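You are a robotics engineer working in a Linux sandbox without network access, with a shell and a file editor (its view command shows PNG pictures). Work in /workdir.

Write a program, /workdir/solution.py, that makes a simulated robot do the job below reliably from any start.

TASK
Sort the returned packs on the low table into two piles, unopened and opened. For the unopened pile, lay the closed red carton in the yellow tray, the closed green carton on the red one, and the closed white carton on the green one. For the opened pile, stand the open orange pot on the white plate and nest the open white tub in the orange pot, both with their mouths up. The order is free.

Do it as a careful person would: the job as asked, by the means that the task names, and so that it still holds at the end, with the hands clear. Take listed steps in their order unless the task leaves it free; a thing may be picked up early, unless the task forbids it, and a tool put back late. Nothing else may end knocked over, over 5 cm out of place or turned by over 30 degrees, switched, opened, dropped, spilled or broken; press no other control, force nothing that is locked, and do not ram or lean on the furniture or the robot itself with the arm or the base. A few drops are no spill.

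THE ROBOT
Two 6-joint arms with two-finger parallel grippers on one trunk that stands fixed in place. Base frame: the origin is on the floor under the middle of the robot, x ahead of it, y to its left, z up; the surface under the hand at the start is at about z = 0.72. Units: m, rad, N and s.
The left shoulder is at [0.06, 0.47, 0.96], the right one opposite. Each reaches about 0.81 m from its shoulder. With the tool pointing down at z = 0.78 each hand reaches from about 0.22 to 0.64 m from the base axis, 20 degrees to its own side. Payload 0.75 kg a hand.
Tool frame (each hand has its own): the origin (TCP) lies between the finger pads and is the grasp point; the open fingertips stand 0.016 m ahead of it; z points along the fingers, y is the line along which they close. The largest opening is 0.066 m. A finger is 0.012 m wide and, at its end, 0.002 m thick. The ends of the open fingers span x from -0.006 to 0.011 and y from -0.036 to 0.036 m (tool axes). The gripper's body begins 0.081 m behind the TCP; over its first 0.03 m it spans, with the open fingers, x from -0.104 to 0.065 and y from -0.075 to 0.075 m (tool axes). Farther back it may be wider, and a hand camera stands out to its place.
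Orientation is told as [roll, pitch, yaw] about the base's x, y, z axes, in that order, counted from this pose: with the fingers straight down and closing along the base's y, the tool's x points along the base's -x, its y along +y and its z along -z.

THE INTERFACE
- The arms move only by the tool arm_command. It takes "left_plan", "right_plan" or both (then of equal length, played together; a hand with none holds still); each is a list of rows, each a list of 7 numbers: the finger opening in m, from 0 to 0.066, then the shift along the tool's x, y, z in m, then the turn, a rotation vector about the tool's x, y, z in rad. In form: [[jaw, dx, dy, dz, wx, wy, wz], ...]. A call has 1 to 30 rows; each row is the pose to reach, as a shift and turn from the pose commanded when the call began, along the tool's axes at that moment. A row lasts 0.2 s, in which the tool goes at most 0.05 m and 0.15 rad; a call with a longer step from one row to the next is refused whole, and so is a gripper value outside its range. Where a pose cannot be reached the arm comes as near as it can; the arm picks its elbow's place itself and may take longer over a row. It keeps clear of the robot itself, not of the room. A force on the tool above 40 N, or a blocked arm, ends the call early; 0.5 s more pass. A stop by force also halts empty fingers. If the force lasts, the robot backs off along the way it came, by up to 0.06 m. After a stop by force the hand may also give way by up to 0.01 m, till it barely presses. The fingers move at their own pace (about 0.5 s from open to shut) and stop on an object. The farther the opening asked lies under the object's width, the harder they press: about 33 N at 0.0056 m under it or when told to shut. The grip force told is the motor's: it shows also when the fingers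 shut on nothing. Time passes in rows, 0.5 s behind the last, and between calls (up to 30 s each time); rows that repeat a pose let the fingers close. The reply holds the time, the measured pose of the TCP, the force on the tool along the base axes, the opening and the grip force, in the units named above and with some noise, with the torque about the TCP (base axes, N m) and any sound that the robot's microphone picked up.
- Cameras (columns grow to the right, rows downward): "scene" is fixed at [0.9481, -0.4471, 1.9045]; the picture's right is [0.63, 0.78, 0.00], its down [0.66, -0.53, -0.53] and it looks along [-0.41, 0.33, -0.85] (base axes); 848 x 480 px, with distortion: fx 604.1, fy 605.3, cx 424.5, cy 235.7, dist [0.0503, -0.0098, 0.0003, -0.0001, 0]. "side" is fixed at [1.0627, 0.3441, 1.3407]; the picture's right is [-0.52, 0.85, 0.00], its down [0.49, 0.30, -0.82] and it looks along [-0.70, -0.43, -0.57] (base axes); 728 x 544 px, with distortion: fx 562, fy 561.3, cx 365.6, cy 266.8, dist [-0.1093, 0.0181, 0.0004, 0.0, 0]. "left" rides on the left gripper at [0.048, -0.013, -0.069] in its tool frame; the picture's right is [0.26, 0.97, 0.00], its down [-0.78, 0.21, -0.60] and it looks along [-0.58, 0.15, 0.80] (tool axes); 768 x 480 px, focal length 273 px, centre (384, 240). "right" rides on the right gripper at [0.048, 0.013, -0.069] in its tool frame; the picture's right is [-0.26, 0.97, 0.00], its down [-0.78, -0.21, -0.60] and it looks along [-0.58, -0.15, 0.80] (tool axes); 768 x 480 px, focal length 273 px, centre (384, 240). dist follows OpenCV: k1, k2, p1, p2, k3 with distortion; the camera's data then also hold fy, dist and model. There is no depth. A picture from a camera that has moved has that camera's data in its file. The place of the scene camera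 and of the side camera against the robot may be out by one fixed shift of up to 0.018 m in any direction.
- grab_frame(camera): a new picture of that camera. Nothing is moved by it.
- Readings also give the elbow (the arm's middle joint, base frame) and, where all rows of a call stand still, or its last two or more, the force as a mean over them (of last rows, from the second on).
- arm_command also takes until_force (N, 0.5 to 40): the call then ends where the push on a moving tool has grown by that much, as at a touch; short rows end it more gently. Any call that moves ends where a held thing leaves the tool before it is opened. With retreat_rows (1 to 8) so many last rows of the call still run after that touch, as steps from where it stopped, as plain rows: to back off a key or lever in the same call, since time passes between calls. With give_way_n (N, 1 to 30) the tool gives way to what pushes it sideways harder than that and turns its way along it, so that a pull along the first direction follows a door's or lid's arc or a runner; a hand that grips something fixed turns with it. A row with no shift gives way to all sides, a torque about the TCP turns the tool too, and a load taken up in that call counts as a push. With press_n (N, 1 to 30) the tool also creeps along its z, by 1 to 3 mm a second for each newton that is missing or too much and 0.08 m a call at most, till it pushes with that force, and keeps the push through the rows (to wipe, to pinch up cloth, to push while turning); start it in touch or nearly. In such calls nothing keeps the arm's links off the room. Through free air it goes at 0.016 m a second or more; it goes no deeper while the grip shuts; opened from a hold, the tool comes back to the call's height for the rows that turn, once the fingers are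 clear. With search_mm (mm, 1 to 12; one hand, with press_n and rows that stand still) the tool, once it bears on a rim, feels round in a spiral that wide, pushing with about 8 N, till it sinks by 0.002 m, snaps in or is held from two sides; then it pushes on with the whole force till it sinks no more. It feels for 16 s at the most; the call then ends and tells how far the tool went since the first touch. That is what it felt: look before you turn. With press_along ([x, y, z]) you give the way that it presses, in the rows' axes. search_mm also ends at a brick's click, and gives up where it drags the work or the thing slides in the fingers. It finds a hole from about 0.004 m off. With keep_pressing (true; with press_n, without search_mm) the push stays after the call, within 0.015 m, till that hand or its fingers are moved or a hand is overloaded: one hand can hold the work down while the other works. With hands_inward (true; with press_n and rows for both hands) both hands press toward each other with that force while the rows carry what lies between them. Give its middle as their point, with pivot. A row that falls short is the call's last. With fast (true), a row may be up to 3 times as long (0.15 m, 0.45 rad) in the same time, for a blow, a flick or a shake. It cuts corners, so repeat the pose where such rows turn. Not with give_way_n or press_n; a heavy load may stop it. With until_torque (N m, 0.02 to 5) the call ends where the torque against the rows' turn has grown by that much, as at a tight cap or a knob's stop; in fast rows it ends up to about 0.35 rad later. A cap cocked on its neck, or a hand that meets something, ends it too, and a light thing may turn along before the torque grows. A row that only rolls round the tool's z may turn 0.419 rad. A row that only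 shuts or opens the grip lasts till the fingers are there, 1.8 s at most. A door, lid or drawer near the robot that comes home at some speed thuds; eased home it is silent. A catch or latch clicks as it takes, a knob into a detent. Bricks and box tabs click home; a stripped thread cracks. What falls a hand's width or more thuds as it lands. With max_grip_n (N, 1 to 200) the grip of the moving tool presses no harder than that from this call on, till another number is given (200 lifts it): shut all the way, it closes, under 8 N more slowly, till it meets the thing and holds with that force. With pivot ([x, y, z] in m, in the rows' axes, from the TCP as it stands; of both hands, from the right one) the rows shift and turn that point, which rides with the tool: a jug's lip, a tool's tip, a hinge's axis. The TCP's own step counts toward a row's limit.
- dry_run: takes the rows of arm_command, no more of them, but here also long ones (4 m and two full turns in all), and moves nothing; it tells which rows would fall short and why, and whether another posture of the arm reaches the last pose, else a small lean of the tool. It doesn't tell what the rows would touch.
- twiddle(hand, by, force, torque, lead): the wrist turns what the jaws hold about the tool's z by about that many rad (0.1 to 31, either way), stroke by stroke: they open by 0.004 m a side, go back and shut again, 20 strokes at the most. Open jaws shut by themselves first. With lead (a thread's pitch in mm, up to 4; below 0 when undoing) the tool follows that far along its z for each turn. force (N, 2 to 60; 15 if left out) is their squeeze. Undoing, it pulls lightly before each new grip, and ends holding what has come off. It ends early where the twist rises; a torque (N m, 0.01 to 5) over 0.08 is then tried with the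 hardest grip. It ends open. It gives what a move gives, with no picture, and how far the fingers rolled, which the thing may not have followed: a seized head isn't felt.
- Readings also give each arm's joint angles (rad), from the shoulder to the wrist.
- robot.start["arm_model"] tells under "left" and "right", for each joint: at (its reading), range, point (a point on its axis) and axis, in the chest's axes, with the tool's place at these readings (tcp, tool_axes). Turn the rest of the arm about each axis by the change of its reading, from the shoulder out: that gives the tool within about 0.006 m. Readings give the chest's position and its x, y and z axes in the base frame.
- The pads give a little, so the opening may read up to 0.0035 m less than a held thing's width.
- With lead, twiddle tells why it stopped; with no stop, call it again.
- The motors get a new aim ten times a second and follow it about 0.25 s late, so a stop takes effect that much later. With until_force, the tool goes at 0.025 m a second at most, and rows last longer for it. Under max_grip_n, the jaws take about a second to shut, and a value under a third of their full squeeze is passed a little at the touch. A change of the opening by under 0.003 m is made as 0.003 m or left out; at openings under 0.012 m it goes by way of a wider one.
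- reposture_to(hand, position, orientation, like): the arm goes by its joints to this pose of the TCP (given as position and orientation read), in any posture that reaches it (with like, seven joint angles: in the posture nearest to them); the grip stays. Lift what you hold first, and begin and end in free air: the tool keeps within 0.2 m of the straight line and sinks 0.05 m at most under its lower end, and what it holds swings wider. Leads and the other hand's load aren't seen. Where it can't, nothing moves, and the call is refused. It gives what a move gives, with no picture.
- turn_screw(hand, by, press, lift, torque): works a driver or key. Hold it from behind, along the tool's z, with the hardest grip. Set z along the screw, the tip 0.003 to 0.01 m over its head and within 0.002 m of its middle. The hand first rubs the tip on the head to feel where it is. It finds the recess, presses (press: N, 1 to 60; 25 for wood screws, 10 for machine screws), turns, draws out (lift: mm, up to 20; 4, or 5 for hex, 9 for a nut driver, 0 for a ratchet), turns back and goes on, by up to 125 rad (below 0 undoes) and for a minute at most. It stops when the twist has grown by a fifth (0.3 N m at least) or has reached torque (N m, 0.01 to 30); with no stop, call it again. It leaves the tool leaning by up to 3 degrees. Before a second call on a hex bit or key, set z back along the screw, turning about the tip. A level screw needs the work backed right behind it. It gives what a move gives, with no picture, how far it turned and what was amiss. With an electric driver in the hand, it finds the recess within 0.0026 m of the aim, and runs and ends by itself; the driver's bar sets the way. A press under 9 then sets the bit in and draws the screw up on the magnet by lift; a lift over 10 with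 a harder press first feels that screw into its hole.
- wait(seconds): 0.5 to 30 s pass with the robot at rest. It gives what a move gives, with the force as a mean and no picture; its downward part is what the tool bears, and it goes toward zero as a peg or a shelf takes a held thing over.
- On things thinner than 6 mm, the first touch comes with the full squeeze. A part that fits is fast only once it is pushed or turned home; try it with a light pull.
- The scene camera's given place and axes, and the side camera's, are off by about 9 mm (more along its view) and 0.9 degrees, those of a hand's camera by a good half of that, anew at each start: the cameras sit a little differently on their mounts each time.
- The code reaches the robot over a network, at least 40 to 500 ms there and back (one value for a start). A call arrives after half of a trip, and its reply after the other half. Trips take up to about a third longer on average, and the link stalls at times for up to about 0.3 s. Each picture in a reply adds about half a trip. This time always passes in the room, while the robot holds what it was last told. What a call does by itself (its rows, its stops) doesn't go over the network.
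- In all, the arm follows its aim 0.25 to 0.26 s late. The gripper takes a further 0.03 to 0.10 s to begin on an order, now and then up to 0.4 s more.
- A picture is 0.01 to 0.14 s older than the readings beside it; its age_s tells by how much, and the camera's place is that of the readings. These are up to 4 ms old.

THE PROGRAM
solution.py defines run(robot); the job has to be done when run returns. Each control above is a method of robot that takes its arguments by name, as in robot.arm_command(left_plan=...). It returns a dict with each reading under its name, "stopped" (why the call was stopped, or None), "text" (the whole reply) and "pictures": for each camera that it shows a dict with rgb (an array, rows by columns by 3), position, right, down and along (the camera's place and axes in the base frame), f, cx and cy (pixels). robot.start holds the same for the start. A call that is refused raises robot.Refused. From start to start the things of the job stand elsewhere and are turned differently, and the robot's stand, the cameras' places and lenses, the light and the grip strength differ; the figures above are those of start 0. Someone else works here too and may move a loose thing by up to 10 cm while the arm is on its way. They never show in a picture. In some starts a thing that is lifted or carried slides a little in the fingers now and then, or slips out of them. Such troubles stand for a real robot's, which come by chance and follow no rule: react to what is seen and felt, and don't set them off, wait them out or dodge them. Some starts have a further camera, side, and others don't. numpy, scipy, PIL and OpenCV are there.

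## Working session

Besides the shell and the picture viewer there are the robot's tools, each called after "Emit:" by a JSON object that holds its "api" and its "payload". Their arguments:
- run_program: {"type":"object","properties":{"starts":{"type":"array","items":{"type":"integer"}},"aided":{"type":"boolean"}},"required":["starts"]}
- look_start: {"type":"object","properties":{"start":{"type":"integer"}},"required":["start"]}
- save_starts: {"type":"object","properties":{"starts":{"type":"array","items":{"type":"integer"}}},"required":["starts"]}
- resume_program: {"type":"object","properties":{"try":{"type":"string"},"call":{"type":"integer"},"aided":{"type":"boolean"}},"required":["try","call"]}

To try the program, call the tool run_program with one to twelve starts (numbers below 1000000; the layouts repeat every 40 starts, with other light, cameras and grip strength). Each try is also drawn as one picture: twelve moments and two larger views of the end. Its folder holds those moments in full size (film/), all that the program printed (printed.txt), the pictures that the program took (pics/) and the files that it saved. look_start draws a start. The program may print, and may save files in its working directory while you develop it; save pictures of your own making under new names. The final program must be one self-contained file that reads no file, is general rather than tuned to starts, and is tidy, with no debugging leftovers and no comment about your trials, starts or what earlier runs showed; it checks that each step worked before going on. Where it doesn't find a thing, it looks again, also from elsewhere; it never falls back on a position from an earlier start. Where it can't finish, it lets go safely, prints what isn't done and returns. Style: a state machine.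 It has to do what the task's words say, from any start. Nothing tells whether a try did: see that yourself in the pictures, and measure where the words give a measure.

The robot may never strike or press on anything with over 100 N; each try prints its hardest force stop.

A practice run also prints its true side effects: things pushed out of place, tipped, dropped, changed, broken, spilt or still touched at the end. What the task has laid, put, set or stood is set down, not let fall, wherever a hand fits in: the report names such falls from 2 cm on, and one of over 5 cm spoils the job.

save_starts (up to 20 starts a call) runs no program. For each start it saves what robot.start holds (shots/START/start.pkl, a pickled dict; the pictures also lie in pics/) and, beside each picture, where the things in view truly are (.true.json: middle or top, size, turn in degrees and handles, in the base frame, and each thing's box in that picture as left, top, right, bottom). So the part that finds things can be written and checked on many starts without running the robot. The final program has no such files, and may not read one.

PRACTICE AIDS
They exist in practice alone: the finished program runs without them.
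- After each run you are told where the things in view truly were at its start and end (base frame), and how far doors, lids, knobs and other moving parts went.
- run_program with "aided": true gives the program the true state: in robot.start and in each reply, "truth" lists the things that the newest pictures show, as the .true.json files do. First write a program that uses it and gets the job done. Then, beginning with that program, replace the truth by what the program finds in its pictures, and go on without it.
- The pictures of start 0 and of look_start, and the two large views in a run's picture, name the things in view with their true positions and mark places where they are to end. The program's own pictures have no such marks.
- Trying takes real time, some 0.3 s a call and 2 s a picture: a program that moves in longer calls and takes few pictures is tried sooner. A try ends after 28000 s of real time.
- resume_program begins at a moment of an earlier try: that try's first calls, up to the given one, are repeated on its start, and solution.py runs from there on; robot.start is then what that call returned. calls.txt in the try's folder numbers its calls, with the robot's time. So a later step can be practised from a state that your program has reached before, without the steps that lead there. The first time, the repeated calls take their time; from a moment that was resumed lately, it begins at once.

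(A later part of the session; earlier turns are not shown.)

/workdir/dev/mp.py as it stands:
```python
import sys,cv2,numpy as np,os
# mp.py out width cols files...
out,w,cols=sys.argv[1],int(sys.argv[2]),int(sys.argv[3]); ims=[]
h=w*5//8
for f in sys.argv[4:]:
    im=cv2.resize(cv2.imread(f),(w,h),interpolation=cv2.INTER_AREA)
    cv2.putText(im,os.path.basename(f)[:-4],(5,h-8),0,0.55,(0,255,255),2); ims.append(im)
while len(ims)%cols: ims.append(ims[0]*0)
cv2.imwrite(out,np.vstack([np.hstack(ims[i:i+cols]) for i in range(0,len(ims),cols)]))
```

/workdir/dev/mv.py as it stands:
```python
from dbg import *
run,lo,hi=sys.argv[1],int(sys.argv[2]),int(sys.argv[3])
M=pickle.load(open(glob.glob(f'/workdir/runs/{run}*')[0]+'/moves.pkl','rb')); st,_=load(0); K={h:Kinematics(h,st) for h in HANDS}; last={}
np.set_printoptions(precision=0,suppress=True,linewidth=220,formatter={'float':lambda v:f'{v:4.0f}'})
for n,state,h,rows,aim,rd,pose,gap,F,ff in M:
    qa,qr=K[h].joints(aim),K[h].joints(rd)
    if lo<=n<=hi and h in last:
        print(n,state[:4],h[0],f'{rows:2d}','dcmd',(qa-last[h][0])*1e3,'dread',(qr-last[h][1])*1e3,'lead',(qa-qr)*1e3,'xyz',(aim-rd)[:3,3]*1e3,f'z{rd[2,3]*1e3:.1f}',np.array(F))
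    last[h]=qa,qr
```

Emit:
{"api": "run_program", "payload": {"starts": [207,211,212,213,214,216,218,221], "aided": true}}

```text
start 207: the program ran to its end; ended at 1793 s after 1089 calls; force stops 4, the hardest at 40 N; side effects: panel pins box tipped; picture: runs/014_start207/film.png
truly, at the start (base frame, m): staples box middle [0.376, 0.165, 0.735], turned -104.0 degrees; tees tray top [0.68, 0.122, 0.723], turned -121.0 degrees; panel pins box middle [0.431, 0.046, 0.74], turned -103.0 degrees; bandage box middle [0.496, 0.236, 0.75], turned -62.0 degrees; screw pot middle [0.328, -0.018, 0.75], turned 4.0 degrees; side plate top [0.618, -0.129, 0.726], turned 80.0 degrees; screw tub middle [0.411, -0.198, 0.755], turned 56.0 degrees; screw pot top [0.328, -0.018, 0.724], turned 4.0 degrees; screw gun middle [0.349, 0.4, 0.877], turned 95.0 degrees; screw gun direction switch middle [0.357, 0.38, 0.894], slid to 0.0 (shut 0.0, open 0.012); screw gun trigger middle [0.349, 0.4, 0.883], slid to -0.0 (shut 0.0, open 0.006); battery pack middle [0.35, 0.39, 0.749], turned 95.0 degrees; screw gun chuck middle [0.337, 0.537, 0.93], turned to 0.0 degrees (shut 0.0, open 360.0); side plate middle [0.618, -0.129, 0.73], turned 80.0 degrees
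truly, at the end (base frame, m): staples box middle [0.628, 0.154, 0.739], turned 148.0 degrees; tees tray top [0.633, 0.141, 0.723], turned -117.0 degrees; panel pins box middle [0.385, 0.179, 0.755], turned -17.0 degrees; bandage box middle [0.496, 0.236, 0.75], turned -62.0 degrees; screw pot middle [0.623, -0.134, 0.756], turned -66.0 degrees; side plate top [0.618, -0.129, 0.726], turned 80.0 degrees; screw tub middle [0.623, -0.133, 0.765], turned -13.0 degrees; screw pot top [0.623, -0.134, 0.73], turned -66.0 degrees; screw gun direction switch middle [0.357, 0.38, 0.894], slid to 0.0 (shut 0.0, open 0.012); screw gun middle [0.349, 0.4, 0.877], turned 95.0 degrees; screw gun trigger middle [0.349, 0.4, 0.883], slid to -0.0 (shut 0.0, open 0.006); screw gun chuck middle [0.337, 0.537, 0.93], turned to 0.0 degrees (shut 0.0, open 360.0); battery pack middle [0.35, 0.39, 0.749], turned 95.0 degrees
truly, parts that move: screw gun direction switch slides from 0 (shut) to 12 (open) mm: 0 at the start, 0 to 0 on the way, 0 at the end; screw gun trigger slides from 0 (shut) to 6 (open) mm: -0 at the start, -0 to -0 on the way, -0 at the end; screw gun chuck turns from 0 (shut) to 360 (open) degrees: 0 at the start, 0 to 0 on the way, 0 at the end
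APPROACH: the green carton isn't where it was
ALIGN: the green carton has slipped out
CARRY: the left arm stopped: stopped in row 4 (left hand): the held thing left the tool; the commanded pose is now the measured one
LIFT: the left arm stopped: stopped in row 3 (left hand): the held thing left the tool; the commanded pose is now the measured one
CARRY: the left arm stopped: stopped in row 2 (left hand): the force on the tool passed its limit at 40 N (the readings are from after the stop); the commanded pose is now the measured one
CARRY: the left arm stopped: stopped in row 5 (left hand): the force on the tool passed its limit at 40 N (the readings are from after the stop); the commanded pose is now the measured one
CARRY: the left arm stopped: stopped in row 6 (left hand): the force on the tool passed its limit at 40 N (the readings are from after the stop); the commanded pose is now the measured one
CARRY: the left arm stopped: stopped in row 6 (left hand): the force on the tool passed its limit at 40 N (the readings are from after the stop); the commanded pose is now the measured one
CARRY: the yellow tray isn't where it was
Not done: green carton on the red carton; white carton on the green carton

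start 211: the program ran to its end; ended at 525 s after 347 calls; force stops 0; side effects: none; picture: runs/014_start211/film.png
truly, at the start (base frame, m): staples box middle [0.404, 0.238, 0.735], turned 156.0 degrees; tees tray top [0.647, 0.094, 0.723], turned -83.0 degrees; panel pins box middle [0.345, 0.042, 0.74], turned 79.0 degrees; bandage box middle [0.535, 0.242, 0.75], turned 149.0 degrees; screw pot middle [0.465, -0.068, 0.75], turned -93.0 degrees; side plate top [0.647, -0.126, 0.726], turned 173.0 degrees; screw tub middle [0.319, -0.093, 0.755], turned -81.0 degrees; screw pot top [0.465, -0.068, 0.724], turned -93.0 degrees; screw gun middle [0.349, 0.4, 0.877], turned 95.0 degrees; screw gun direction switch middle [0.357, 0.38, 0.894], slid to 0.0 (shut 0.0, open 0.012); screw gun trigger middle [0.349, 0.4, 0.883], slid to -0.0 (shut 0.0, open 0.006); battery pack middle [0.35, 0.39, 0.749], turned 95.0 degrees; screw gun chuck middle [0.337, 0.537, 0.93], turned to 0.0 degrees (shut 0.0, open 360.0); side plate middle [0.647, -0.126, 0.73], turned 173.0 degrees; tees tray middle [0.647, 0.094, 0.742], turned -83.0 degrees
truly, at the end (base frame, m): staples box middle [0.642, 0.097, 0.739], turned 109.0 degrees; tees tray top [0.646, 0.094, 0.723], turned -83.0 degrees; panel pins box middle [0.643, 0.098, 0.774], turned 140.0 degrees; bandage box middle [0.642, 0.098, 0.824], turned -9.0 degrees; screw pot middle [0.645, -0.121, 0.756], turned -157.0 degrees; screw tub middle [0.643, -0.12, 0.765], turned -163.0 degrees; screw gun direction switch middle [0.357, 0.38, 0.894], slid to 0.0 (shut 0.0, open 0.012); screw gun middle [0.349, 0.4, 0.877], turned 95.0 degrees; screw gun trigger middle [0.349, 0.4, 0.883], slid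 to -0.0 (shut 0.0, open 0.006); screw gun chuck middle [0.337, 0.537, 0.93], turned to 0.0 degrees (shut 0.0, open 360.0); battery pack middle [0.35, 0.39, 0.749], turned 95.0 degrees
truly, parts that move: screw gun direction switch slides from 0 (shut) to 12 (open) mm: 0 at the start, 0 to 0 on the way, 0 at the end; screw gun trigger slides from 0 (shut) to 6 (open) mm: -0 at the start, -0 to -0 on the way, -0 at the end; screw gun chuck turns from 0 (shut) to 360 (open) degrees: 0 at the start, 0 to 0 on the way, 0 at the end
ALIGN: the white tub has slipped out
APPROACH: the red carton isn't where it was
Both piles stand.

start 212: the program ran to its end; ended at 498 s after 363 calls; force stops 0; side effects: none; picture: runs/014_start212/film.png
truly, at the start (base frame, m): staples box middle [0.32, 0.236, 0.735], turned -15.0 degrees; tees tray top [0.664, 0.186, 0.723], turned 10.0 degrees; panel pins box middle [0.395, 0.074, 0.74], turned 109.0 degrees; bandage box middle [0.472, 0.061, 0.75], turned 80.0 degrees; screw pot middle [0.405, -0.055, 0.75], turned -75.0 degrees; side plate top [0.608, -0.147, 0.726], turned 87.0 degrees; screw tub middle [0.421, -0.204, 0.755], turned 161.0 degrees; screw pot top [0.405, -0.055, 0.724], turned -75.0 degrees; screw gun middle [0.349, 0.4, 0.877], turned 95.0 degrees; screw gun direction switch middle [0.357, 0.38, 0.894], slid to 0.0 (shut 0.0, open 0.012); side plate middle [0.608, -0.147, 0.73], turned 87.0 degrees; screw gun trigger middle [0.349, 0.4, 0.883], slid to -0.0 (shut 0.0, open 0.006); battery pack middle [0.35, 0.39, 0.749], turned 95.0 degrees; screw gun chuck middle [0.337, 0.537, 0.93], turned to 0.0 degrees (shut 0.0, open 360.0)
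truly, at the end (base frame, m): staples box middle [0.659, 0.206, 0.739], turned 178.0 degrees; tees tray top [0.664, 0.186, 0.723], turned 10.0 degrees; panel pins box middle [0.657, 0.207, 0.774], turned 163.0 degrees; bandage box middle [0.655, 0.207, 0.824], turned 165.0 degrees; screw pot middle [0.61, -0.155, 0.756], turned -155.0 degrees; side plate top [0.608, -0.147, 0.726], turned 87.0 degrees; screw tub middle [0.61, -0.154, 0.765], turned 105.0 degrees; screw pot top [0.61, -0.155, 0.73], turned -155.0 degrees; screw gun direction switch middle [0.357, 0.38, 0.894], slid to 0.0 (shut 0.0, open 0.012); screw gun middle [0.349, 0.4, 0.877], turned 95.0 degrees; screw gun trigger middle [0.349, 0.4, 0.883], slid to -0.0 (shut 0.0, open 0.006); screw gun chuck middle [0.337, 0.537, 0.93], turned to 0.0 degrees (shut 0.0, open 360.0); battery pack middle [0.35, 0.39, 0.749], turned 95.0 degrees
truly, parts that move: screw gun direction switch slides from 0 (shut) to 12 (open) mm: 0 at the start, 0 to 0 on the way, 0 at the end; screw gun trigger slides from 0 (shut) to 6 (open) mm: -0 at the start, -0 to -0 on the way, -0 at the end; screw gun chuck turns from 0 (shut) to 360 (open) degrees: 0 at the start, 0 to 0 on the way, 0 at the end
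APPROACH: the orange pot isn't where it was
ALIGN: the red carton has slipped out
Both piles stand.

start 213: the program ran to its end; ended at 506 s after 390 calls; force stops 0; side effects: none; picture: runs/014_start213/film.png
truly, at the start (base frame, m): staples box middle [0.289, 0.185, 0.735], turned 129.0 degrees; tees tray top [0.576, 0.049, 0.723], turned -81.0 degrees; panel pins box middle [0.305, -0.006, 0.74], turned -125.0 degrees; bandage box middle [0.421, 0.052, 0.75], turned -93.0 degrees; screw pot middle [0.347, -0.119, 0.75], turned -96.0 degrees; side plate top [0.565, -0.198, 0.726], turned -97.0 degrees; screw tub middle [0.307, -0.236, 0.755], turned 95.0 degrees; screw pot top [0.347, -0.119, 0.724], turned -96.0 degrees; screw gun middle [0.299, 0.35, 0.877], turned 95.0 degrees; screw gun direction switch middle [0.307, 0.331, 0.894], slid to 0.0 (shut 0.0, open 0.012); screw gun trigger middle [0.299, 0.35, 0.883], slid to -0.0 (shut 0.0, open 0.006); tees tray middle [0.576, 0.049, 0.742], turned -81.0 degrees; battery pack middle [0.3, 0.34, 0.749], turned 95.0 degrees; screw gun chuck middle [0.287, 0.487, 0.93], turned to 0.0 degrees (shut 0.0, open 360.0); side plate middle [0.565, -0.198, 0.73], turned -97.0 degrees
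truly, at the end (base frame, m): staples box middle [0.556, 0.044, 0.739], turned -49.0 degrees; tees tray top [0.576, 0.049, 0.723], turned -81.0 degrees; panel pins box middle [0.554, 0.046, 0.774], turned -50.0 degrees; bandage box middle [0.556, 0.047, 0.824], turned -51.0 degrees; screw pot middle [0.562, -0.201, 0.756], turned -88.0 degrees; side plate top [0.565, -0.198, 0.726], turned -97.0 degrees; screw tub middle [0.563, -0.201, 0.765], turned 28.0 degrees; screw pot top [0.562, -0.201, 0.73], turned -88.0 degrees; screw gun chuck middle [0.287, 0.487, 0.93], turned to 0.0 degrees (shut 0.0, open 360.0); screw gun direction switch middle [0.307, 0.331, 0.894], slid to 0.0 (shut 0.0, open 0.012); screw gun middle [0.299, 0.35, 0.877], turned 95.0 degrees; screw gun trigger middle [0.299, 0.35, 0.883], slid to -0.0 (shut 0.0, open 0.006); battery pack middle [0.3, 0.34, 0.749], turned 95.0 degrees
truly, parts that move: screw gun direction switch slides from 0 (shut) to 12 (open) mm: 0 at the start, 0 to 0 on the way, 0 at the end; screw gun trigger slides from 0 (shut) to 6 (open) mm: -0 at the start, -0 to -0 on the way, -0 at the end; screw gun chuck turns from 0 (shut) to 360 (open) degrees: 0 at the start, 0 to 0 on the way, 0 at the end
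CARRY: the left arm stopped: stopped in row 4 (left hand): the held thing left the tool; the commanded pose is now the measured one
ALIGN: the green carton has slipped out
Both piles stand.

start 214: the program ran to its end; ended at 483 s after 346 calls; force stops 0; side effects: none; picture: runs/014_start214/film.png
truly, at the start (base frame, m): staples box middle [0.342, 0.167, 0.735], turned -131.0 degrees; tees tray top [0.622, 0.147, 0.723], turned 47.0 degrees; panel pins box middle [0.366, 0.072, 0.74], turned -14.0 degrees; bandage box middle [0.441, 0.237, 0.75], turned 108.0 degrees; screw pot middle [0.34, -0.061, 0.75], turned -49.0 degrees; side plate top [0.635, -0.119, 0.726], turned -87.0 degrees; screw tub middle [0.456, -0.195, 0.755], turned -8.0 degrees; screw pot top [0.34, -0.061, 0.724], turned -49.0 degrees; screw gun middle [0.299, 0.4, 0.877], turned 95.0 degrees; screw gun direction switch middle [0.307, 0.381, 0.894], slid to 0.0 (shut 0.0, open 0.012); screw gun trigger middle [0.299, 0.4, 0.883], slid to -0.0 (shut 0.0, open 0.006); side plate middle [0.635, -0.119, 0.73], turned -87.0 degrees; battery pack middle [0.3, 0.39, 0.749], turned 95.0 degrees; screw gun chuck middle [0.287, 0.537, 0.93], turned to 0.0 degrees (shut 0.0, open 360.0); tees tray middle [0.622, 0.147, 0.742], turned 47.0 degrees
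truly, at the end (base frame, m): staples box middle [0.597, 0.17, 0.739], turned 136.0 degrees; tees tray top [0.622, 0.147, 0.723], turned 47.0 degrees; panel pins box middle [0.595, 0.173, 0.774], turned -46.0 degrees; bandage box middle [0.596, 0.174, 0.824], turned -44.0 degrees; screw pot middle [0.636, -0.125, 0.756], turned -18.0 degrees; side plate top [0.635, -0.119, 0.726], turned -87.0 degrees; screw tub middle [0.635, -0.125, 0.765], turned -87.0 degrees; screw gun direction switch middle [0.307, 0.381, 0.894], slid to 0.0 (shut 0.0, open 0.012); screw gun middle [0.299, 0.4, 0.877], turned 95.0 degrees; screw gun trigger middle [0.299, 0.4, 0.883], slid to -0.0 (shut 0.0, open 0.006); screw gun chuck middle [0.287, 0.537, 0.93], turned to 0.0 degrees (shut 0.0, open 360.0); battery pack middle [0.3, 0.39, 0.749], turned 95.0 degrees
truly, parts that move: screw gun direction switch slides from 0 (shut) to 12 (open) mm: 0 at the start, 0 to 0 on the way, 0 at the end; screw gun trigger slides from 0 (shut) to 6 (open) mm: -0 at the start, -0 to -0 on the way, -0 at the end; screw gun chuck turns from 0 (shut) to 360 (open) degrees: 0 at the start, 0 to 0 on the way, 0 at the end
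ALIGN: the white carton has slipped out
Both piles stand.

start 216: the program ran to its end; ended at 592 s after 422 calls; force stops 0; side effects: none; picture: runs/014_start216/film.png
truly, at the start (base frame, m): staples box middle [0.363, 0.127, 0.735], turned -168.0 degrees; tees tray top [0.664, 0.129, 0.723], turned 84.0 degrees; panel pins box middle [0.332, -0.054, 0.74], turned -174.0 degrees; bandage box middle [0.492, 0.134, 0.75], turned -136.0 degrees; screw pot middle [0.437, -0.018, 0.75], turned -85.0 degrees; side plate top [0.633, -0.13, 0.726], turned 162.0 degrees; screw tub middle [0.309, -0.251, 0.755], turned 169.0 degrees; screw pot top [0.437, -0.018, 0.724], turned -85.0 degrees; screw gun middle [0.349, 0.35, 0.877], turned 95.0 degrees; screw gun direction switch middle [0.357, 0.331, 0.894], slid to 0.0 (shut 0.0, open 0.012); battery pack middle [0.35, 0.34, 0.749], turned 95.0 degrees; screw gun chuck middle [0.337, 0.487, 0.93], turned to 0.0 degrees (shut 0.0, open 360.0)
truly, at the end (base frame, m): staples box middle [0.632, 0.13, 0.739], turned -8.0 degrees; tees tray top [0.665, 0.129, 0.723], turned 84.0 degrees; panel pins box middle [0.632, 0.13, 0.774], turned 156.0 degrees; bandage box middle [0.63, 0.131, 0.824], turned 158.0 degrees; screw pot middle [0.621, -0.125, 0.756], turned -124.0 degrees; side plate top [0.633, -0.13, 0.726], turned 162.0 degrees; screw tub middle [0.622, -0.125, 0.765], turned 31.0 degrees; screw pot top [0.621, -0.125, 0.73], turned -124.0 degrees; screw gun chuck middle [0.337, 0.487, 0.93], turned to 0.0 degrees (shut 0.0, open 360.0); screw gun direction switch middle [0.357, 0.331, 0.894], slid to 0.0 (shut 0.0, open 0.012); screw gun middle [0.349, 0.35, 0.877], turned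 95.0 degrees; battery pack middle [0.35, 0.34, 0.749], turned 95.0 degrees
truly, parts that move: screw gun direction switch slides from 0 (shut) to 12 (open) mm: 0 at the start, 0 to 0 on the way, 0 at the end; screw gun chuck turns from 0 (shut) to 360 (open) degrees: 0 at the start, 0 to 0 on the way, 0 at the end; screw gun trigger slides from 0 (shut) to 6 (open) mm: -0 at the start, -0 to -0 on the way, -0 at the end
ALIGN: the orange pot has slipped out
APPROACH: the red carton isn't where it was
Both piles stand.

start 218: the program ran to its end; ended at 776 s after 451 calls; force stops 0; side effects: none; picture: runs/014_start218/film.png
truly, at the start (base frame, m): staples box middle [0.4, 0.222, 0.735], turned 79.0 degrees; tees tray top [0.589, 0.185, 0.723], turned 163.0 degrees; panel pins box middle [0.433, 0.013, 0.74], turned -7.0 degrees; bandage box middle [0.447, 0.109, 0.75], turned 92.0 degrees; screw pot middle [0.407, -0.092, 0.75], turned -83.0 degrees; side plate top [0.586, -0.194, 0.726], turned -90.0 degrees; screw tub middle [0.319, -0.264, 0.755], turned 96.0 degrees; screw pot top [0.407, -0.092, 0.724], turned -83.0 degrees; screw gun middle [0.299, 0.35, 0.877], turned 95.0 degrees; screw gun direction switch middle [0.307, 0.331, 0.894], slid to 0.0 (shut 0.0, open 0.012); screw gun trigger middle [0.299, 0.35, 0.883], slid to -0.0 (shut 0.0, open 0.006); battery pack middle [0.3, 0.34, 0.749], turned 95.0 degrees; screw gun chuck middle [0.287, 0.487, 0.93], turned to 0.0 degrees (shut 0.0, open 360.0)
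truly, at the end (base frame, m): staples box middle [0.597, 0.192, 0.739], turned -17.0 degrees; tees tray top [0.59, 0.185, 0.723], turned 163.0 degrees; panel pins box middle [0.598, 0.192, 0.774], turned 12.0 degrees; bandage box middle [0.603, 0.19, 0.824], turned -17.0 degrees; screw pot middle [0.582, -0.193, 0.756], turned -140.0 degrees; screw tub middle [0.583, -0.193, 0.765], turned -27.0 degrees; screw gun middle [0.299, 0.35, 0.877], turned 95.0 degrees; screw gun direction switch middle [0.307, 0.331, 0.894], slid to 0.0 (shut 0.0, open 0.012); screw gun trigger middle [0.299, 0.35, 0.883], slid to -0.0 (shut 0.0, open 0.006); screw gun chuck middle [0.287, 0.487, 0.93], turned to 0.0 degrees (shut 0.0, open 360.0); battery pack middle [0.3, 0.34, 0.749], turned 95.0 degrees
truly, parts that move: screw gun direction switch slides from 0 (shut) to 12 (open) mm: 0 at the start, 0 to 0 on the way, 0 at the end; screw gun trigger slides from 0 (shut) to 6 (open) mm: -0 at the start, -0 to -0 on the way, -0 at the end; screw gun chuck turns from 0 (shut) to 360 (open) degrees: 0 at the start, 0 to 0 on the way, 0 at the end
ALIGN: the white carton has slipped out
Both piles stand.

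start 221: the program ran to its end; ended at 588 s after 393 calls; force stops 1, the hardest at 40 N; side effects: none; picture: runs/014_start221/film.png
truly, at the start (base frame, m): staples box middle [0.247, 0.024, 0.735], turned -87.0 degrees; tees tray top [0.608, 0.099, 0.723], turned 164.0 degrees; panel pins box middle [0.415, -0.071, 0.74], turned 96.0 degrees; bandage box middle [0.405, 0.049, 0.75], turned 89.0 degrees; screw pot middle [0.31, -0.133, 0.75], turned 87.0 degrees; side plate top [0.599, -0.211, 0.726], turned 80.0 degrees; screw tub middle [0.309, -0.291, 0.755], turned -14.0 degrees; screw pot top [0.31, -0.133, 0.724], turned 87.0 degrees; screw gun middle [0.299, 0.3, 0.877], turned 95.0 degrees; screw gun direction switch middle [0.307, 0.281, 0.894], slid to 0.0 (shut 0.0, open 0.012); screw gun trigger middle [0.299, 0.3, 0.883], slid to -0.0 (shut 0.0, open 0.006); battery pack middle [0.3, 0.29, 0.749], turned 95.0 degrees; side plate middle [0.599, -0.211, 0.73], turned 80.0 degrees; tees tray middle [0.608, 0.099, 0.742], turned 164.0 degrees; screw gun chuck middle [0.287, 0.437, 0.93], turned to 0.0 degrees (shut 0.0, open 360.0)
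truly, at the end (base frame, m): staples box middle [0.612, 0.118, 0.739], turned 166.0 degrees; tees tray top [0.612, 0.096, 0.723], turned 164.0 degrees; panel pins box middle [0.61, 0.117, 0.774], turned 166.0 degrees; bandage box middle [0.608, 0.117, 0.824], turned 168.0 degrees; screw pot middle [0.597, -0.214, 0.756], turned 111.0 degrees; screw tub middle [0.597, -0.213, 0.765], turned 89.0 degrees; screw gun chuck middle [0.287, 0.437, 0.93], turned to 0.0 degrees (shut 0.0, open 360.0); screw gun direction switch middle [0.307, 0.281, 0.894], slid to 0.0 (shut 0.0, open 0.012); screw gun trigger middle [0.299, 0.3, 0.883], slid to -0.0 (shut 0.0, open 0.006); screw gun middle [0.299, 0.3, 0.877], turned 95.0 degrees; battery pack middle [0.3, 0.29, 0.749], turned 95.0 degrees
truly, parts that move: screw gun direction switch slides from 0 (shut) to 12 (open) mm: 0 at the start, 0 to 0 on the way, 0 at the end; screw gun trigger slides from 0 (shut) to 6 (open) mm: -0 at the start, -0 to -0 on the way, -0 at the end; screw gun chuck turns from 0 (shut) to 360 (open) degrees: 0 at the start, 0 to 0 on the way, 0 at the end
ALIGN: the red carton has slipped out
Both piles stand.
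```

```bash
cd /workdir/dev; for s in 207; do echo == $s; grep -E "MOVE|FORCED|PUT|TROUBLE|LOSE|held |REPLY" ../runs/014_start$s/log.txt | awk -F'[][ ]+' '$2>215' | sed 's/  */ /g; s/jaw.*price/p/; s/stopped in row//; s/right_position.*//' | cut -c1-130; done
```

```text
== 207
[222 346s] MOVE green->red left lean 35 skew 0 at [-11.9 0. 24. ] turns 0 votes 1.00 p 1.5/2.1
[242 383s] held 0.89 gap 0.0486 vs plan [ 0.1 0.6 0.1 0.4 -0.1 -1.1] tilt 0.9
[247 391s] held 0.88 gap 0.0486 vs plan [ 0.1 0.7 0.2 0.3 -0.3 -1.2] tilt 0.2
[254 404s] FORCED DROP
[254 404s] LOSE green
[261 412s] PUT green top [0.5 0.8 0. ] turns 2
[261 412s] MOVE green->None left lean 42 skew 14 at [ 0. 0. 46.4] turns 2 votes 1.00 p 6.6/8.0
[283 476s] held 0.88 gap 0.0421 vs plan [ 0.6 -0.6 -1. -0.1 -1.3 -0.5] tilt 0.7
[284 480s] REPLY ['left_position: [0.6206, 0.1073, 0.8385]', 'left_ft_force: [-1.7, 0.6, -0.7]', '
[284 480s] TROUBLE Trouble('the left arm stopped:  4 (left hand): the held thing left the tool; the commanded pose is now the meas
[284 480s] PUT green top [-0.5 -0.9 0. ] turns 2
[284 480s] LOSE green
[292 489s] PUT green top [0.5 0.8 0. ] turns 2
[292 489s] MOVE green->None left lean 42 skew 14 at [11.9 -0. 46.4] turns 2 votes 0.14 p 7.5/8.5
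[315 556s] REPLY ['left_position: [0.6075, 0.121, 0.7931]', 'left_ft_force: [2.8, -2.5, 0.1]', '
[315 556s] TROUBLE Trouble('the left arm stopped:  3 (left hand): the held thing left the tool; the commanded pose is now the meas
[315 556s] PUT green top [-0.5 -0.8 0. ] turns 2
[315 556s] LOSE green
[324 567s] LOSE red
[324 567s] PUT green top [0.4 0.9 0. ] turns 2
[324 567s] MOVE green->None left lean 45 skew 7 at [ 0. 0. 31.2] turns 2 votes 0.14 p 4.0/4.7
[348 637s] held 0.63 gap 0.0435 vs plan [-4.7 -1.5 8.8 0. -0.6 0.5] tilt 0.5
[349 639s] REPLY ['left_position: [0.5992, 0.0867, 0.7713]', 'left_ft_force: [2.7, -2.7, -3.0]', '
[349 639s] TROUBLE Trouble('the left arm stopped:  2 (left hand): the force on the tool passed its limit at 40 N (the readings are
[354 645s] REPLY ['left_position: [0.5925, 0.0935, 0.7751]', 'left_ft_force: [-4.0, 3.1, 2.5]', '
[354 645s] TROUBLE Trouble('the left arm stopped:  5 (left hand): the force on the tool passed its limit at 40 N (the readings are
[358 645s] LOSE red
[359 653s] REPLY ['left_position: [0.5852, 0.0992, 0.7767]', 'left_ft_force: [3.6, -3.0, -0.9]', '
[359 653s] TROUBLE Trouble('the left arm stopped:  6 (left hand): the force on the tool passed its limit at 40 N (the readings are
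[363 653s] LOSE tray
[363 653s] LOSE red
[364 665s] REPLY ['left_position: [0.5774, 0.107, 0.7806]', 'left_ft_force: [2.4, -1.6, 0.7]', '
[364 665s] TROUBLE Trouble('the left arm stopped:  6 (left hand): the force on the tool passed its limit at 40 N (the readings are
[368 665s] LOSE red
[374 686s] held 0.43 gap 0.0400 vs plan [-14.1 1.7 13.2 2. -5.1 3.4] tilt 89.6
[376 689s] held 0.36 gap 0.0400 vs plan [-13.8 1.6 13.3 2. -4.9 3.4] tilt 90.7
[386 703s] held 0.93 gap 0.0392 vs plan [-5.2 -1.2 19.3 8.1 -6.3 1.7] tilt 89.1
[387 706s] PUT green top [-0.8 0.6 0. ] turns 1
[398 720s] MOVE green->None left lean 0 skew 0 at [ 0. 0. 50.] turns 1 votes 1.00 p 0.2/2.7
[417 753s] held 0.95 gap 0.0486 vs plan [ 1.4 0.6 -1.1 -0.5 0.8 0.7] tilt 1.6
[418 753s] held 0.95 gap 0.0486 vs plan [ 1.5 0.6 -1.1 -0.4 0.9 1. ] tilt 1.6
[420 759s] held 0.97 gap 0.0486 vs plan [ 1.4 0.7 4.5 -0.2 0.7 -0.1] tilt 1.0
[427 770s] PUT green top [0.5 0.9 0. ] turns 1
[437 782s] MOVE red->tray left lean 26 skew 7 at [ 0. 0. 19.2] turns 0 votes 0.06 p 3.7/4.8
[457 822s] held 0.97 gap 0.0454 vs plan [ 0.2 0.6 0.6 -0.1 -0.8 0.4] tilt 0.7
[462 825s] LOSE tray
[462 825s] TROUBLE Trouble("the yellow tray isn't where it was")
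[469 825s] held 0.96 gap 0.0454 vs plan [ 0.1 0.5 1. -0.3 -0.7 0.8] tilt 1.6
[473 843s] held 0.95 gap 0.0451 vs plan [ 0.1 0.5 1. -0.4 -0.7 0.8] tilt 0.3
[506 886s] MOVE green->None left lean 5 skew 0 at [ 0. -0. 50.] turns 1 votes 1.00 p 0.1/2.5
[527 924s] held 0.98 gap 0.0486 vs plan [ 1.2 0.7 0.4 -0.4 0.7 -0.4] tilt 0.8
[528 924s] held 0.98 gap 0.0486 vs plan [ 1.2 0.7 0.4 -0.4 0.7 -0.4] tilt 0.8
[530 928s] held 0.97 gap 0.0486 vs plan [ 1.3 0.8 0.4 -0.5 0.8 -0.5] tilt 0.2
[538 940s] PUT green top [0.5 0.9 0. ] turns 1
[548 951s] MOVE green->None left lean 5 skew 0 at [ 0. -0. 50.] turns 1 votes 1.00 p 0.1/2.5
[567 986s] held 0.97 gap 0.0486 vs plan [ 1.2 0.6 -0.7 0.1 0.4 -0.5] tilt 0.9
[568 986s] held 0.97 gap 0.0486 vs plan [ 1.2 0.6 -0.7 0.1 0.4 -0.5] tilt 0.9
[570 989s] held 0.97 gap 0.0486 vs plan [ 1.2 0.6 -0.7 0.1 0.3 -0.5] tilt 0.3
[578 1002s] PUT green top [0.5 0.9 0. ] turns 1
[588 1013s] MOVE green->None left lean 5 skew 0 at [ 0. -0. 50.] turns 1 votes 1.00 p 0.1/2.5
[608 1049s] held 0.97 gap 0.0486 vs plan [ 1. 0.6 0.1 -0.1 0.7 -0.4] tilt 0.9
[609 1049s] held 0.97 gap 0.0486 vs plan [ 1. 0.6 0.1 -0.1 0.7 -0.4] tilt 0.9
[611 1053s] held 0.97 gap 0.0486 vs plan [ 1. 0.6 0. -0.1 0.7 -0.4] tilt 0.3
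[619 1064s] PUT green top [0.5 0.9 0. ] turns 1
[629 1076s] MOVE green->None left lean 5 skew 0 at [ 0. -0. 50.] turns 1 votes 1.00 p 0.1/2.5
[648 1111s] held 0.98 gap 0.0486 vs plan [ 1.6 0.6 1.2 0.1 0.7 -0.2] tilt 0.7
[649 1111s] held 0.98 gap 0.0486 vs plan [ 1.6 0.6 1.2 0.1 0.7 -0.2] tilt 0.8
[651 1114s] held 0.98 gap 0.0486 vs plan [ 1.6 0.6 1.2 0.1 0.6 -0.3] tilt 0.9
[659 1127s] PUT green top [0.5 0.9 0. ] turns 1
[669 1138s] MOVE green->None left lean 5 skew 0 at [ 0. -0. 50.] turns 1 votes 1.00 p 0.1/2.5
[693 1180s] held 0.97 gap 0.0486 vs plan [ 1.1 0.4 2. 0.7 0.7 -0.3] tilt 0.7
[694 1180s] held 0.97 gap 0.0486 vs plan [ 1.1 0.4 2. 0.7 0.7 -0.3] tilt 0.8
[696 1184s] held 0.97 gap 0.0486 vs plan [ 1.1 0.4 2. 0.7 0.8 -0.3] tilt 0.3
[704 1196s] PUT green top [0.5 0.9 0. ] turns 1
[714 1207s] MOVE green->None left lean 5 skew 0 at [ 0. -0. 50.] turns 1 votes 1.00 p 0.1/2.5
[733 1243s] held 0.97 gap 0.0486 vs plan [ 1.7 0.5 0.1 0. 0.7 -0.5] tilt 0.8
[734 1243s] held 0.97 gap 0.0486 vs plan [ 1.7 0.6 0.1 0.1 0.7 -0.5] tilt 0.9
[736 1247s] held 0.97 gap 0.0486 vs plan [ 1.7 0.6 0.1 0.1 0.7 -0.5] tilt 0.4
[744 1259s] PUT green top [0.5 0.9 0. ] turns 1
[754 1270s] MOVE green->None left lean 5 skew 0 at [ 0. -0. 50.] turns 1 votes 1.00 p 0.1/2.5
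[774 1306s] held 0.96 gap 0.0486 vs plan [-0.8 0.9 -0.4 -0.4 0.9 -0.1] tilt 0.9
[775 1306s] held 0.97 gap 0.0486 vs plan [-0.7 0.8 -0.3 -0.2 0.9 -0.3] tilt 0.8
[777 1309s] held 0.96 gap 0.0486 vs plan [-0.7 0.9 -0.3 -0.2 0.9 -0.2] tilt 0.2
[785 1322s] PUT green top [0.5 0.9 0. ] turns 1
[795 1333s] MOVE green->None left lean 5 skew 0 at [ 0. -0. 50.] turns 1 votes 1.00 p 0.1/2.5
[814 1367s] held 0.96 gap 0.0486 vs plan [-0. 1. -0.3 -0.4 0.7 -0.3] tilt 1.0
[815 1367s] held 0.96 gap 0.0486 vs plan [-0. 1. -0.3 -0.4 0.7 -0.3] tilt 0.9
[817 1371s] held 0.96 gap 0.0486 vs plan [-0. 0.9 -0.3 -0.3 0.7 -0.5] tilt 0.3
[828 1388s] PUT green top [0.5 0.9 0. ] turns 1
[838 1399s] MOVE green->None left lean 5 skew 0 at [ 0. -0. 50.] turns 1 votes 1.00 p 0.1/2.5
[859 1438s] held 0.97 gap 0.0486 vs plan [ 0.7 0.8 -0.9 0.1 0.6 -0.4] tilt 1.2
[860 1438s] held 0.97 gap 0.0486 vs plan [ 0.7 0.8 -0.9 0.2 0.6 -0.3] tilt 1.1
[862 1441s] held 0.96 gap 0.0486 vs plan [ 0.7 0.8 -1. 0.1 0.7 -0.4] tilt 0.1
[870 1454s] PUT green top [0.5 0.9 0. ] turns 1
[880 1465s] MOVE green->None left lean 5 skew 0 at [ 0. -0. 50.] turns 1 votes 1.00 p 0.1/2.5
[901 1502s] held 0.97 gap 0.0486 vs plan [ 0.7 0.7 0.1 -0.2 0.6 -0.4] tilt 0.8
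[902 1502s] held 0.97 gap 0.0486 vs plan [ 0.7 0.7 0.1 -0.2 0.6 -0.5] tilt 0.8
[904 1505s] held 0.97 gap 0.0486 vs plan [ 0.7 0.7 0.1 -0.2 0.6 -0.5] tilt 0.2
[912 1518s] PUT green top [0.5 0.9 0. ] turns 1
[922 1529s] MOVE green->None left lean 5 skew 0 at [ 0. -0. 50.] turns 1 votes 1.00 p 0.1/2.5
[947 1572s] held 0.97 gap 0.0486 vs plan [ 2. 0.6 -1.7 0.2 0.6 -0.4] tilt 0.8
[948 1572s] held 0.97 gap 0.0486 vs plan [ 2.1 0.6 -1.7 0.3 0.6 -0.5] tilt 0.8
[950 1575s] held 0.97 gap 0.0486 vs plan [ 2. 0.6 -1.7 0.3 0.6 -0.5] tilt 0.2
[958 1587s] PUT green top [0.5 0.9 0. ] turns 1
[968 1598s] MOVE green->None left lean 5 skew 0 at [ 0. -0. 50.] turns 1 votes 1.00 p 0.1/2.5
[987 1634s] held 0.97 gap 0.0486 vs plan [ 1.1 0.6 -0.8 0.3 0.7 -0.4] tilt 1.1
[988 1634s] held 0.98 gap 0.0486 vs plan [ 1.1 0.6 -0.8 0.3 0.7 -0.4] tilt 1.1
[990 1638s] held 0.97 gap 0.0486 vs plan [ 1.1 0.6 -0.9 0.3 0.7 -0.4] tilt 0.2
[998 1650s] PUT green top [0.5 0.9 0. ] turns 1
[1008 1661s] MOVE green->None left lean 5 skew 0 at [ 0. -0. 50.] turns 1 votes 1.00 p 0.1/2.5
[1027 1697s] held 0.96 gap 0.0486 vs plan [ 0.5 0.8 -0.1 -0.4 0.7 -0.5] tilt 0.6
[1028 1697s] held 0.96 gap 0.0486 vs plan [ 0.5 0.8 -0.1 -0.3 0.7 -0.6] tilt 0.6
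[1030 1700s] held 0.97 gap 0.0486 vs plan [ 0.5 0.7 -0.1 -0.3 0.7 -0.6] tilt 0.3
[1038 1712s] PUT green top [0.5 0.9 0. ] turns 1
[1048 1724s] MOVE green->None left lean 5 skew 0 at [ 0. -0. 50.] turns 1 votes 1.00 p 0.1/2.5
[1068 1762s] held 0.97 gap 0.0486 vs plan [ 2.2 0.5 -0.8 0.3 0.2 -0.5] tilt 0.7
[1069 1762s] held 0.97 gap 0.0486 vs plan [ 2.1 0.7 -0.9 0.1 0.2 -0.2] tilt 0.8
[1071 1765s] held 0.97 gap 0.0486 vs plan [ 2.1 0.6 -0.8 0.2 0.2 -0.4] tilt 0.3
[1079 1778s] PUT green top [0.5 0.9 0. ] turns 1
[1089 1789s] MOVE green->None left lean 5 skew 0 at [ 0. -0. 50.] turns 1 votes 1.00 p 0.1/2.5
```

```bash
cd /workdir/dev; R=../runs/014_start207; awk -F'[][ ]+' '$2>=338 && $2<=360' $R/log.txt | sed 's/pla [^ ]* //; s/whi [^ ]* //; s/pot [^ ]* //; s/tub [^ ]* //' | cut -c1-150; python mv.py 014_start207 344 372; N=$(awk -F'[][ ]+' '$2==348 && /#/' $R/log.txt | sed 's/.*#\([0-9]*\).*/\1/'); python mp.py /tmp/m.jpg 640 2 $(for k in -1 0 1 2 3 6; do printf "$R/dbg_%03d.jpg " $((N+k)); done)
```

```text
[341 624s]   feel short 0.5 left [-0.3  0.1 -1.  -0.2 -0.1 -0.2]
[342 624s]   #124 left: tra 0.30/0.3[7,10,-2] red 0.98/0.1[-4,2,-3] gre 0.49/0.7[-4,0,-3]
[343 624s]   #125 scene: tra 0.34/0.9[7,9,-2] red 0.89/1.0[-4,2,-3] gre 0.69/0.8[-4,0,-3]
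[344 632s]   jaw 0.000 gap 0.0435
[344 632s] LIFT (real 1356) err [ 0.8  5.7 -3.7 -5.6  3.   8. ]
[347 637s]   via [602.6  90.5 779.5] off [ -2.7   1.8 -13.2]
[348 637s]   #126 left: tra 0.21/0.4[7,6,-9] red 0.34/0.3[-3,-1,-9] gre* 0.63/0.5[-10,-2,-11]
[348 637s]   held 0.63 gap 0.0435 vs plan [-4.7 -1.5  8.8  0.  -0.6  0.5] tilt 0.5
[348 637s] CARRY (real 1369) err [ 0.7  5.5 -3.6 -5.5  3.   8. ]
[349 639s] REPLY ['left_position: [0.5992, 0.0867, 0.7713]', 'left_ft_force: [2.7, -2.7, -3.0]', 'right_position: [0.3362, -0.3918, 1.1268]', 'right_f
[349 639s] TROUBLE Trouble('the left arm stopped: stopped in row 2 (left hand): the force on the tool passed its limit at 40 N (the readings are from 
[349 639s] RECOVER (real 1374) err [ 0.7  5.5 -3.6 -5.5  3.   8. ]
[350 639s]   #127 scene: tra 0.31/0.9[9,5,-2] red 0.80/1.0[-3,-1,-3] gre* 0.70/0.7[-7,0,-5]
[351 639s]   #128 side: tra 0.19/0.8[9,5,-2] red 0.81/0.8[-4,0,-3] gre* 0.60/0.9[-5,0,-3]
[352 639s]   #129 left: tra 0.37/0.4[9,5,-2] red 0.98/0.1[-4,0,-3] gre* 0.66/0.5[-5,1,-3]
[353 639s]   #130 right: tra 0.52/0.7[7,6,-2] red 0.58/0.4[-4,0,-3] gre* 0.32/0.6[-5,1,-3]
[353 639s] CARRY (real 1387) err [ 1.8  7.1 -4.3 -5.6  3.1  7.9]
[354 645s] REPLY ['left_position: [0.5925, 0.0935, 0.7751]', 'left_ft_force: [-4.0, 3.1, 2.5]', 'right_position: [0.3362, -0.3918, 1.1268]', 'right_ft
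[354 645s] TROUBLE Trouble('the left arm stopped: stopped in row 5 (left hand): the force on the tool passed its limit at 40 N (the readings are from 
[354 645s] RECOVER (real 1394) err [ 1.6  7.  -4.3 -5.4  3.   8.2]
[355 645s]   #131 scene: tra 0.27/0.9[16,-1,-2] red 0.53/1.0[5,-7,-3] gre* 0.65/0.8[-3,1,1]
[356 645s]   #132 side: tra 0.17/0.8[16,-1,-2] red 0.42/0.9[5,-7,-3] gre* 0.64/0.9[-3,0,1]
[357 645s]   #133 left: tra 0.37/0.6[16,-1,-2] red 0.81/0.2[5,-7,-3] gre* 0.61/0.6[-3,1,-1]
[358 645s]   #134 right: tra 0.23/0.7[16,-1,-2] red 0.33/0.5[5,-7,-3] gre* 0.49/0.5[-3,1,-1]
[358 645s]   LOSE red
[358 645s]   find red z0.720 tumbled False 1s 0.81 [633.5 150.6 735. ] h0.03 tilt 0
[358 645s]   find red z0.720 tumbled False 0s 0.81 [633.7 150.6 735.2] h0.03 tilt 0
[358 645s]   find red z0.781 tumbled False 0s None
[358 645s]   #135 scene: tra 0.42/0.9[16,-1,-2] red 0.87/1.0[-6,0,-4] gre* 0.66/0.8[-4,1,-1]
[358 645s]   #136 side: tra 0.19/0.8[16,-1,-2] red 0.86/0.8[-5,1,-4] gre* 0.66/0.9[-4,1,-1]
[358 645s]   #137 left: tra 0.37/0.6[16,-1,-2] red 0.99/0.1[-5,1,-4] gre* 0.78/0.7[-5,2,-3]
[358 645s]   #138 right: tra 0.23/0.7[16,-1,-2] red 0.52/0.4[-5,1,-4] gre* 0.31/0.6[-5,2,-3]
[358 645s] CARRY (real 1410) err [ 1.1  6.3 -5.  -5.4  3.   8.1]
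[359 653s] REPLY ['left_position: [0.5852, 0.0992, 0.7767]', 'left_ft_force: [3.6, -3.0, -0.9]', 'right_position: [0.3362, -0.3918, 1.1268]', 'right_f
[359 653s] TROUBLE Trouble('the left arm stopped: stopped in row 6 (left hand): the force on the tool passed its limit at 40 N (the readings are from 
[359 653s] RECOVER (real 1424) err [ 0.9  6.2 -5.  -5.1  2.9  8.3]
[360 653s]   #139 scene: tra 0.41/0.9[25,-7,-2] red 0.54/1.0[4,-5,-4] gre* 0.65/0.8[-5,2,-1]
344 gras l  3 dcmd [   0    0    0    0    0    0] dread [   1    3   -2   12   -3  -18] lead [   1   13    0    7   -4    1] xyz [  -1    2   -9] z763.2 [  -3    2    6]
345 lift l  3 dcmd [  -0  -84   26  -71   18   75] dread [   1  -20   25  -54   15   51] lead [   0  -51    1  -10   -1   26] xyz [   6   -6   33] z764.0 [  18  -16  -19]
346 lift l  3 dcmd [  -1  -24  -24  -19    3   25] dread [  -0   -2   -2  -19    9   30] lead [  -0  -72  -20  -10   -8   21] xyz [  13  -13   56] z765.2 [   5   -4  -23]
347 lift l  3 dcmd [  -1  -22   -9   -1  -12   -8] dread [   0   -1  -12  -15   -9    2] lead [  -1  -93  -18    4  -11   12] xyz [  15  -15   71] z770.1 [  12  -11  -30]
369 carr l  6 dcmd [   2 -108   47 -433  266  428] dread [   2 -165   43 -435  249  444] lead [  -1  -35  -14    6    6   -4] xyz [   6   -4   27] z822.9 [  12   -9   -9]
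370 carr l  3 dcmd [  -1  -17   -6   15    3  -13] dread [  -0  -12   -8    5    9   -5] lead [  -2  -40  -12   16    0  -12] xyz [   7   -5   30] z833.2 [  -0    1  -11]
371 carr l  4 dcmd [ -22 -119  119    5   20  -17] dread [ -24 -120  101   14   24  -24] lead [   0  -39    6    7   -4   -5] xyz [   2   -1   22] z867.8 [  19  -16   -8]
372 carr l  8 dcmd [-218 -120  339  291  -66 -497] dread [-215 -128  350  313  -73 -512] lead [  -3  -31   -5  -15    3   10] xyz [   1   -5   18] z838.5 [  12  -16   -9]
```

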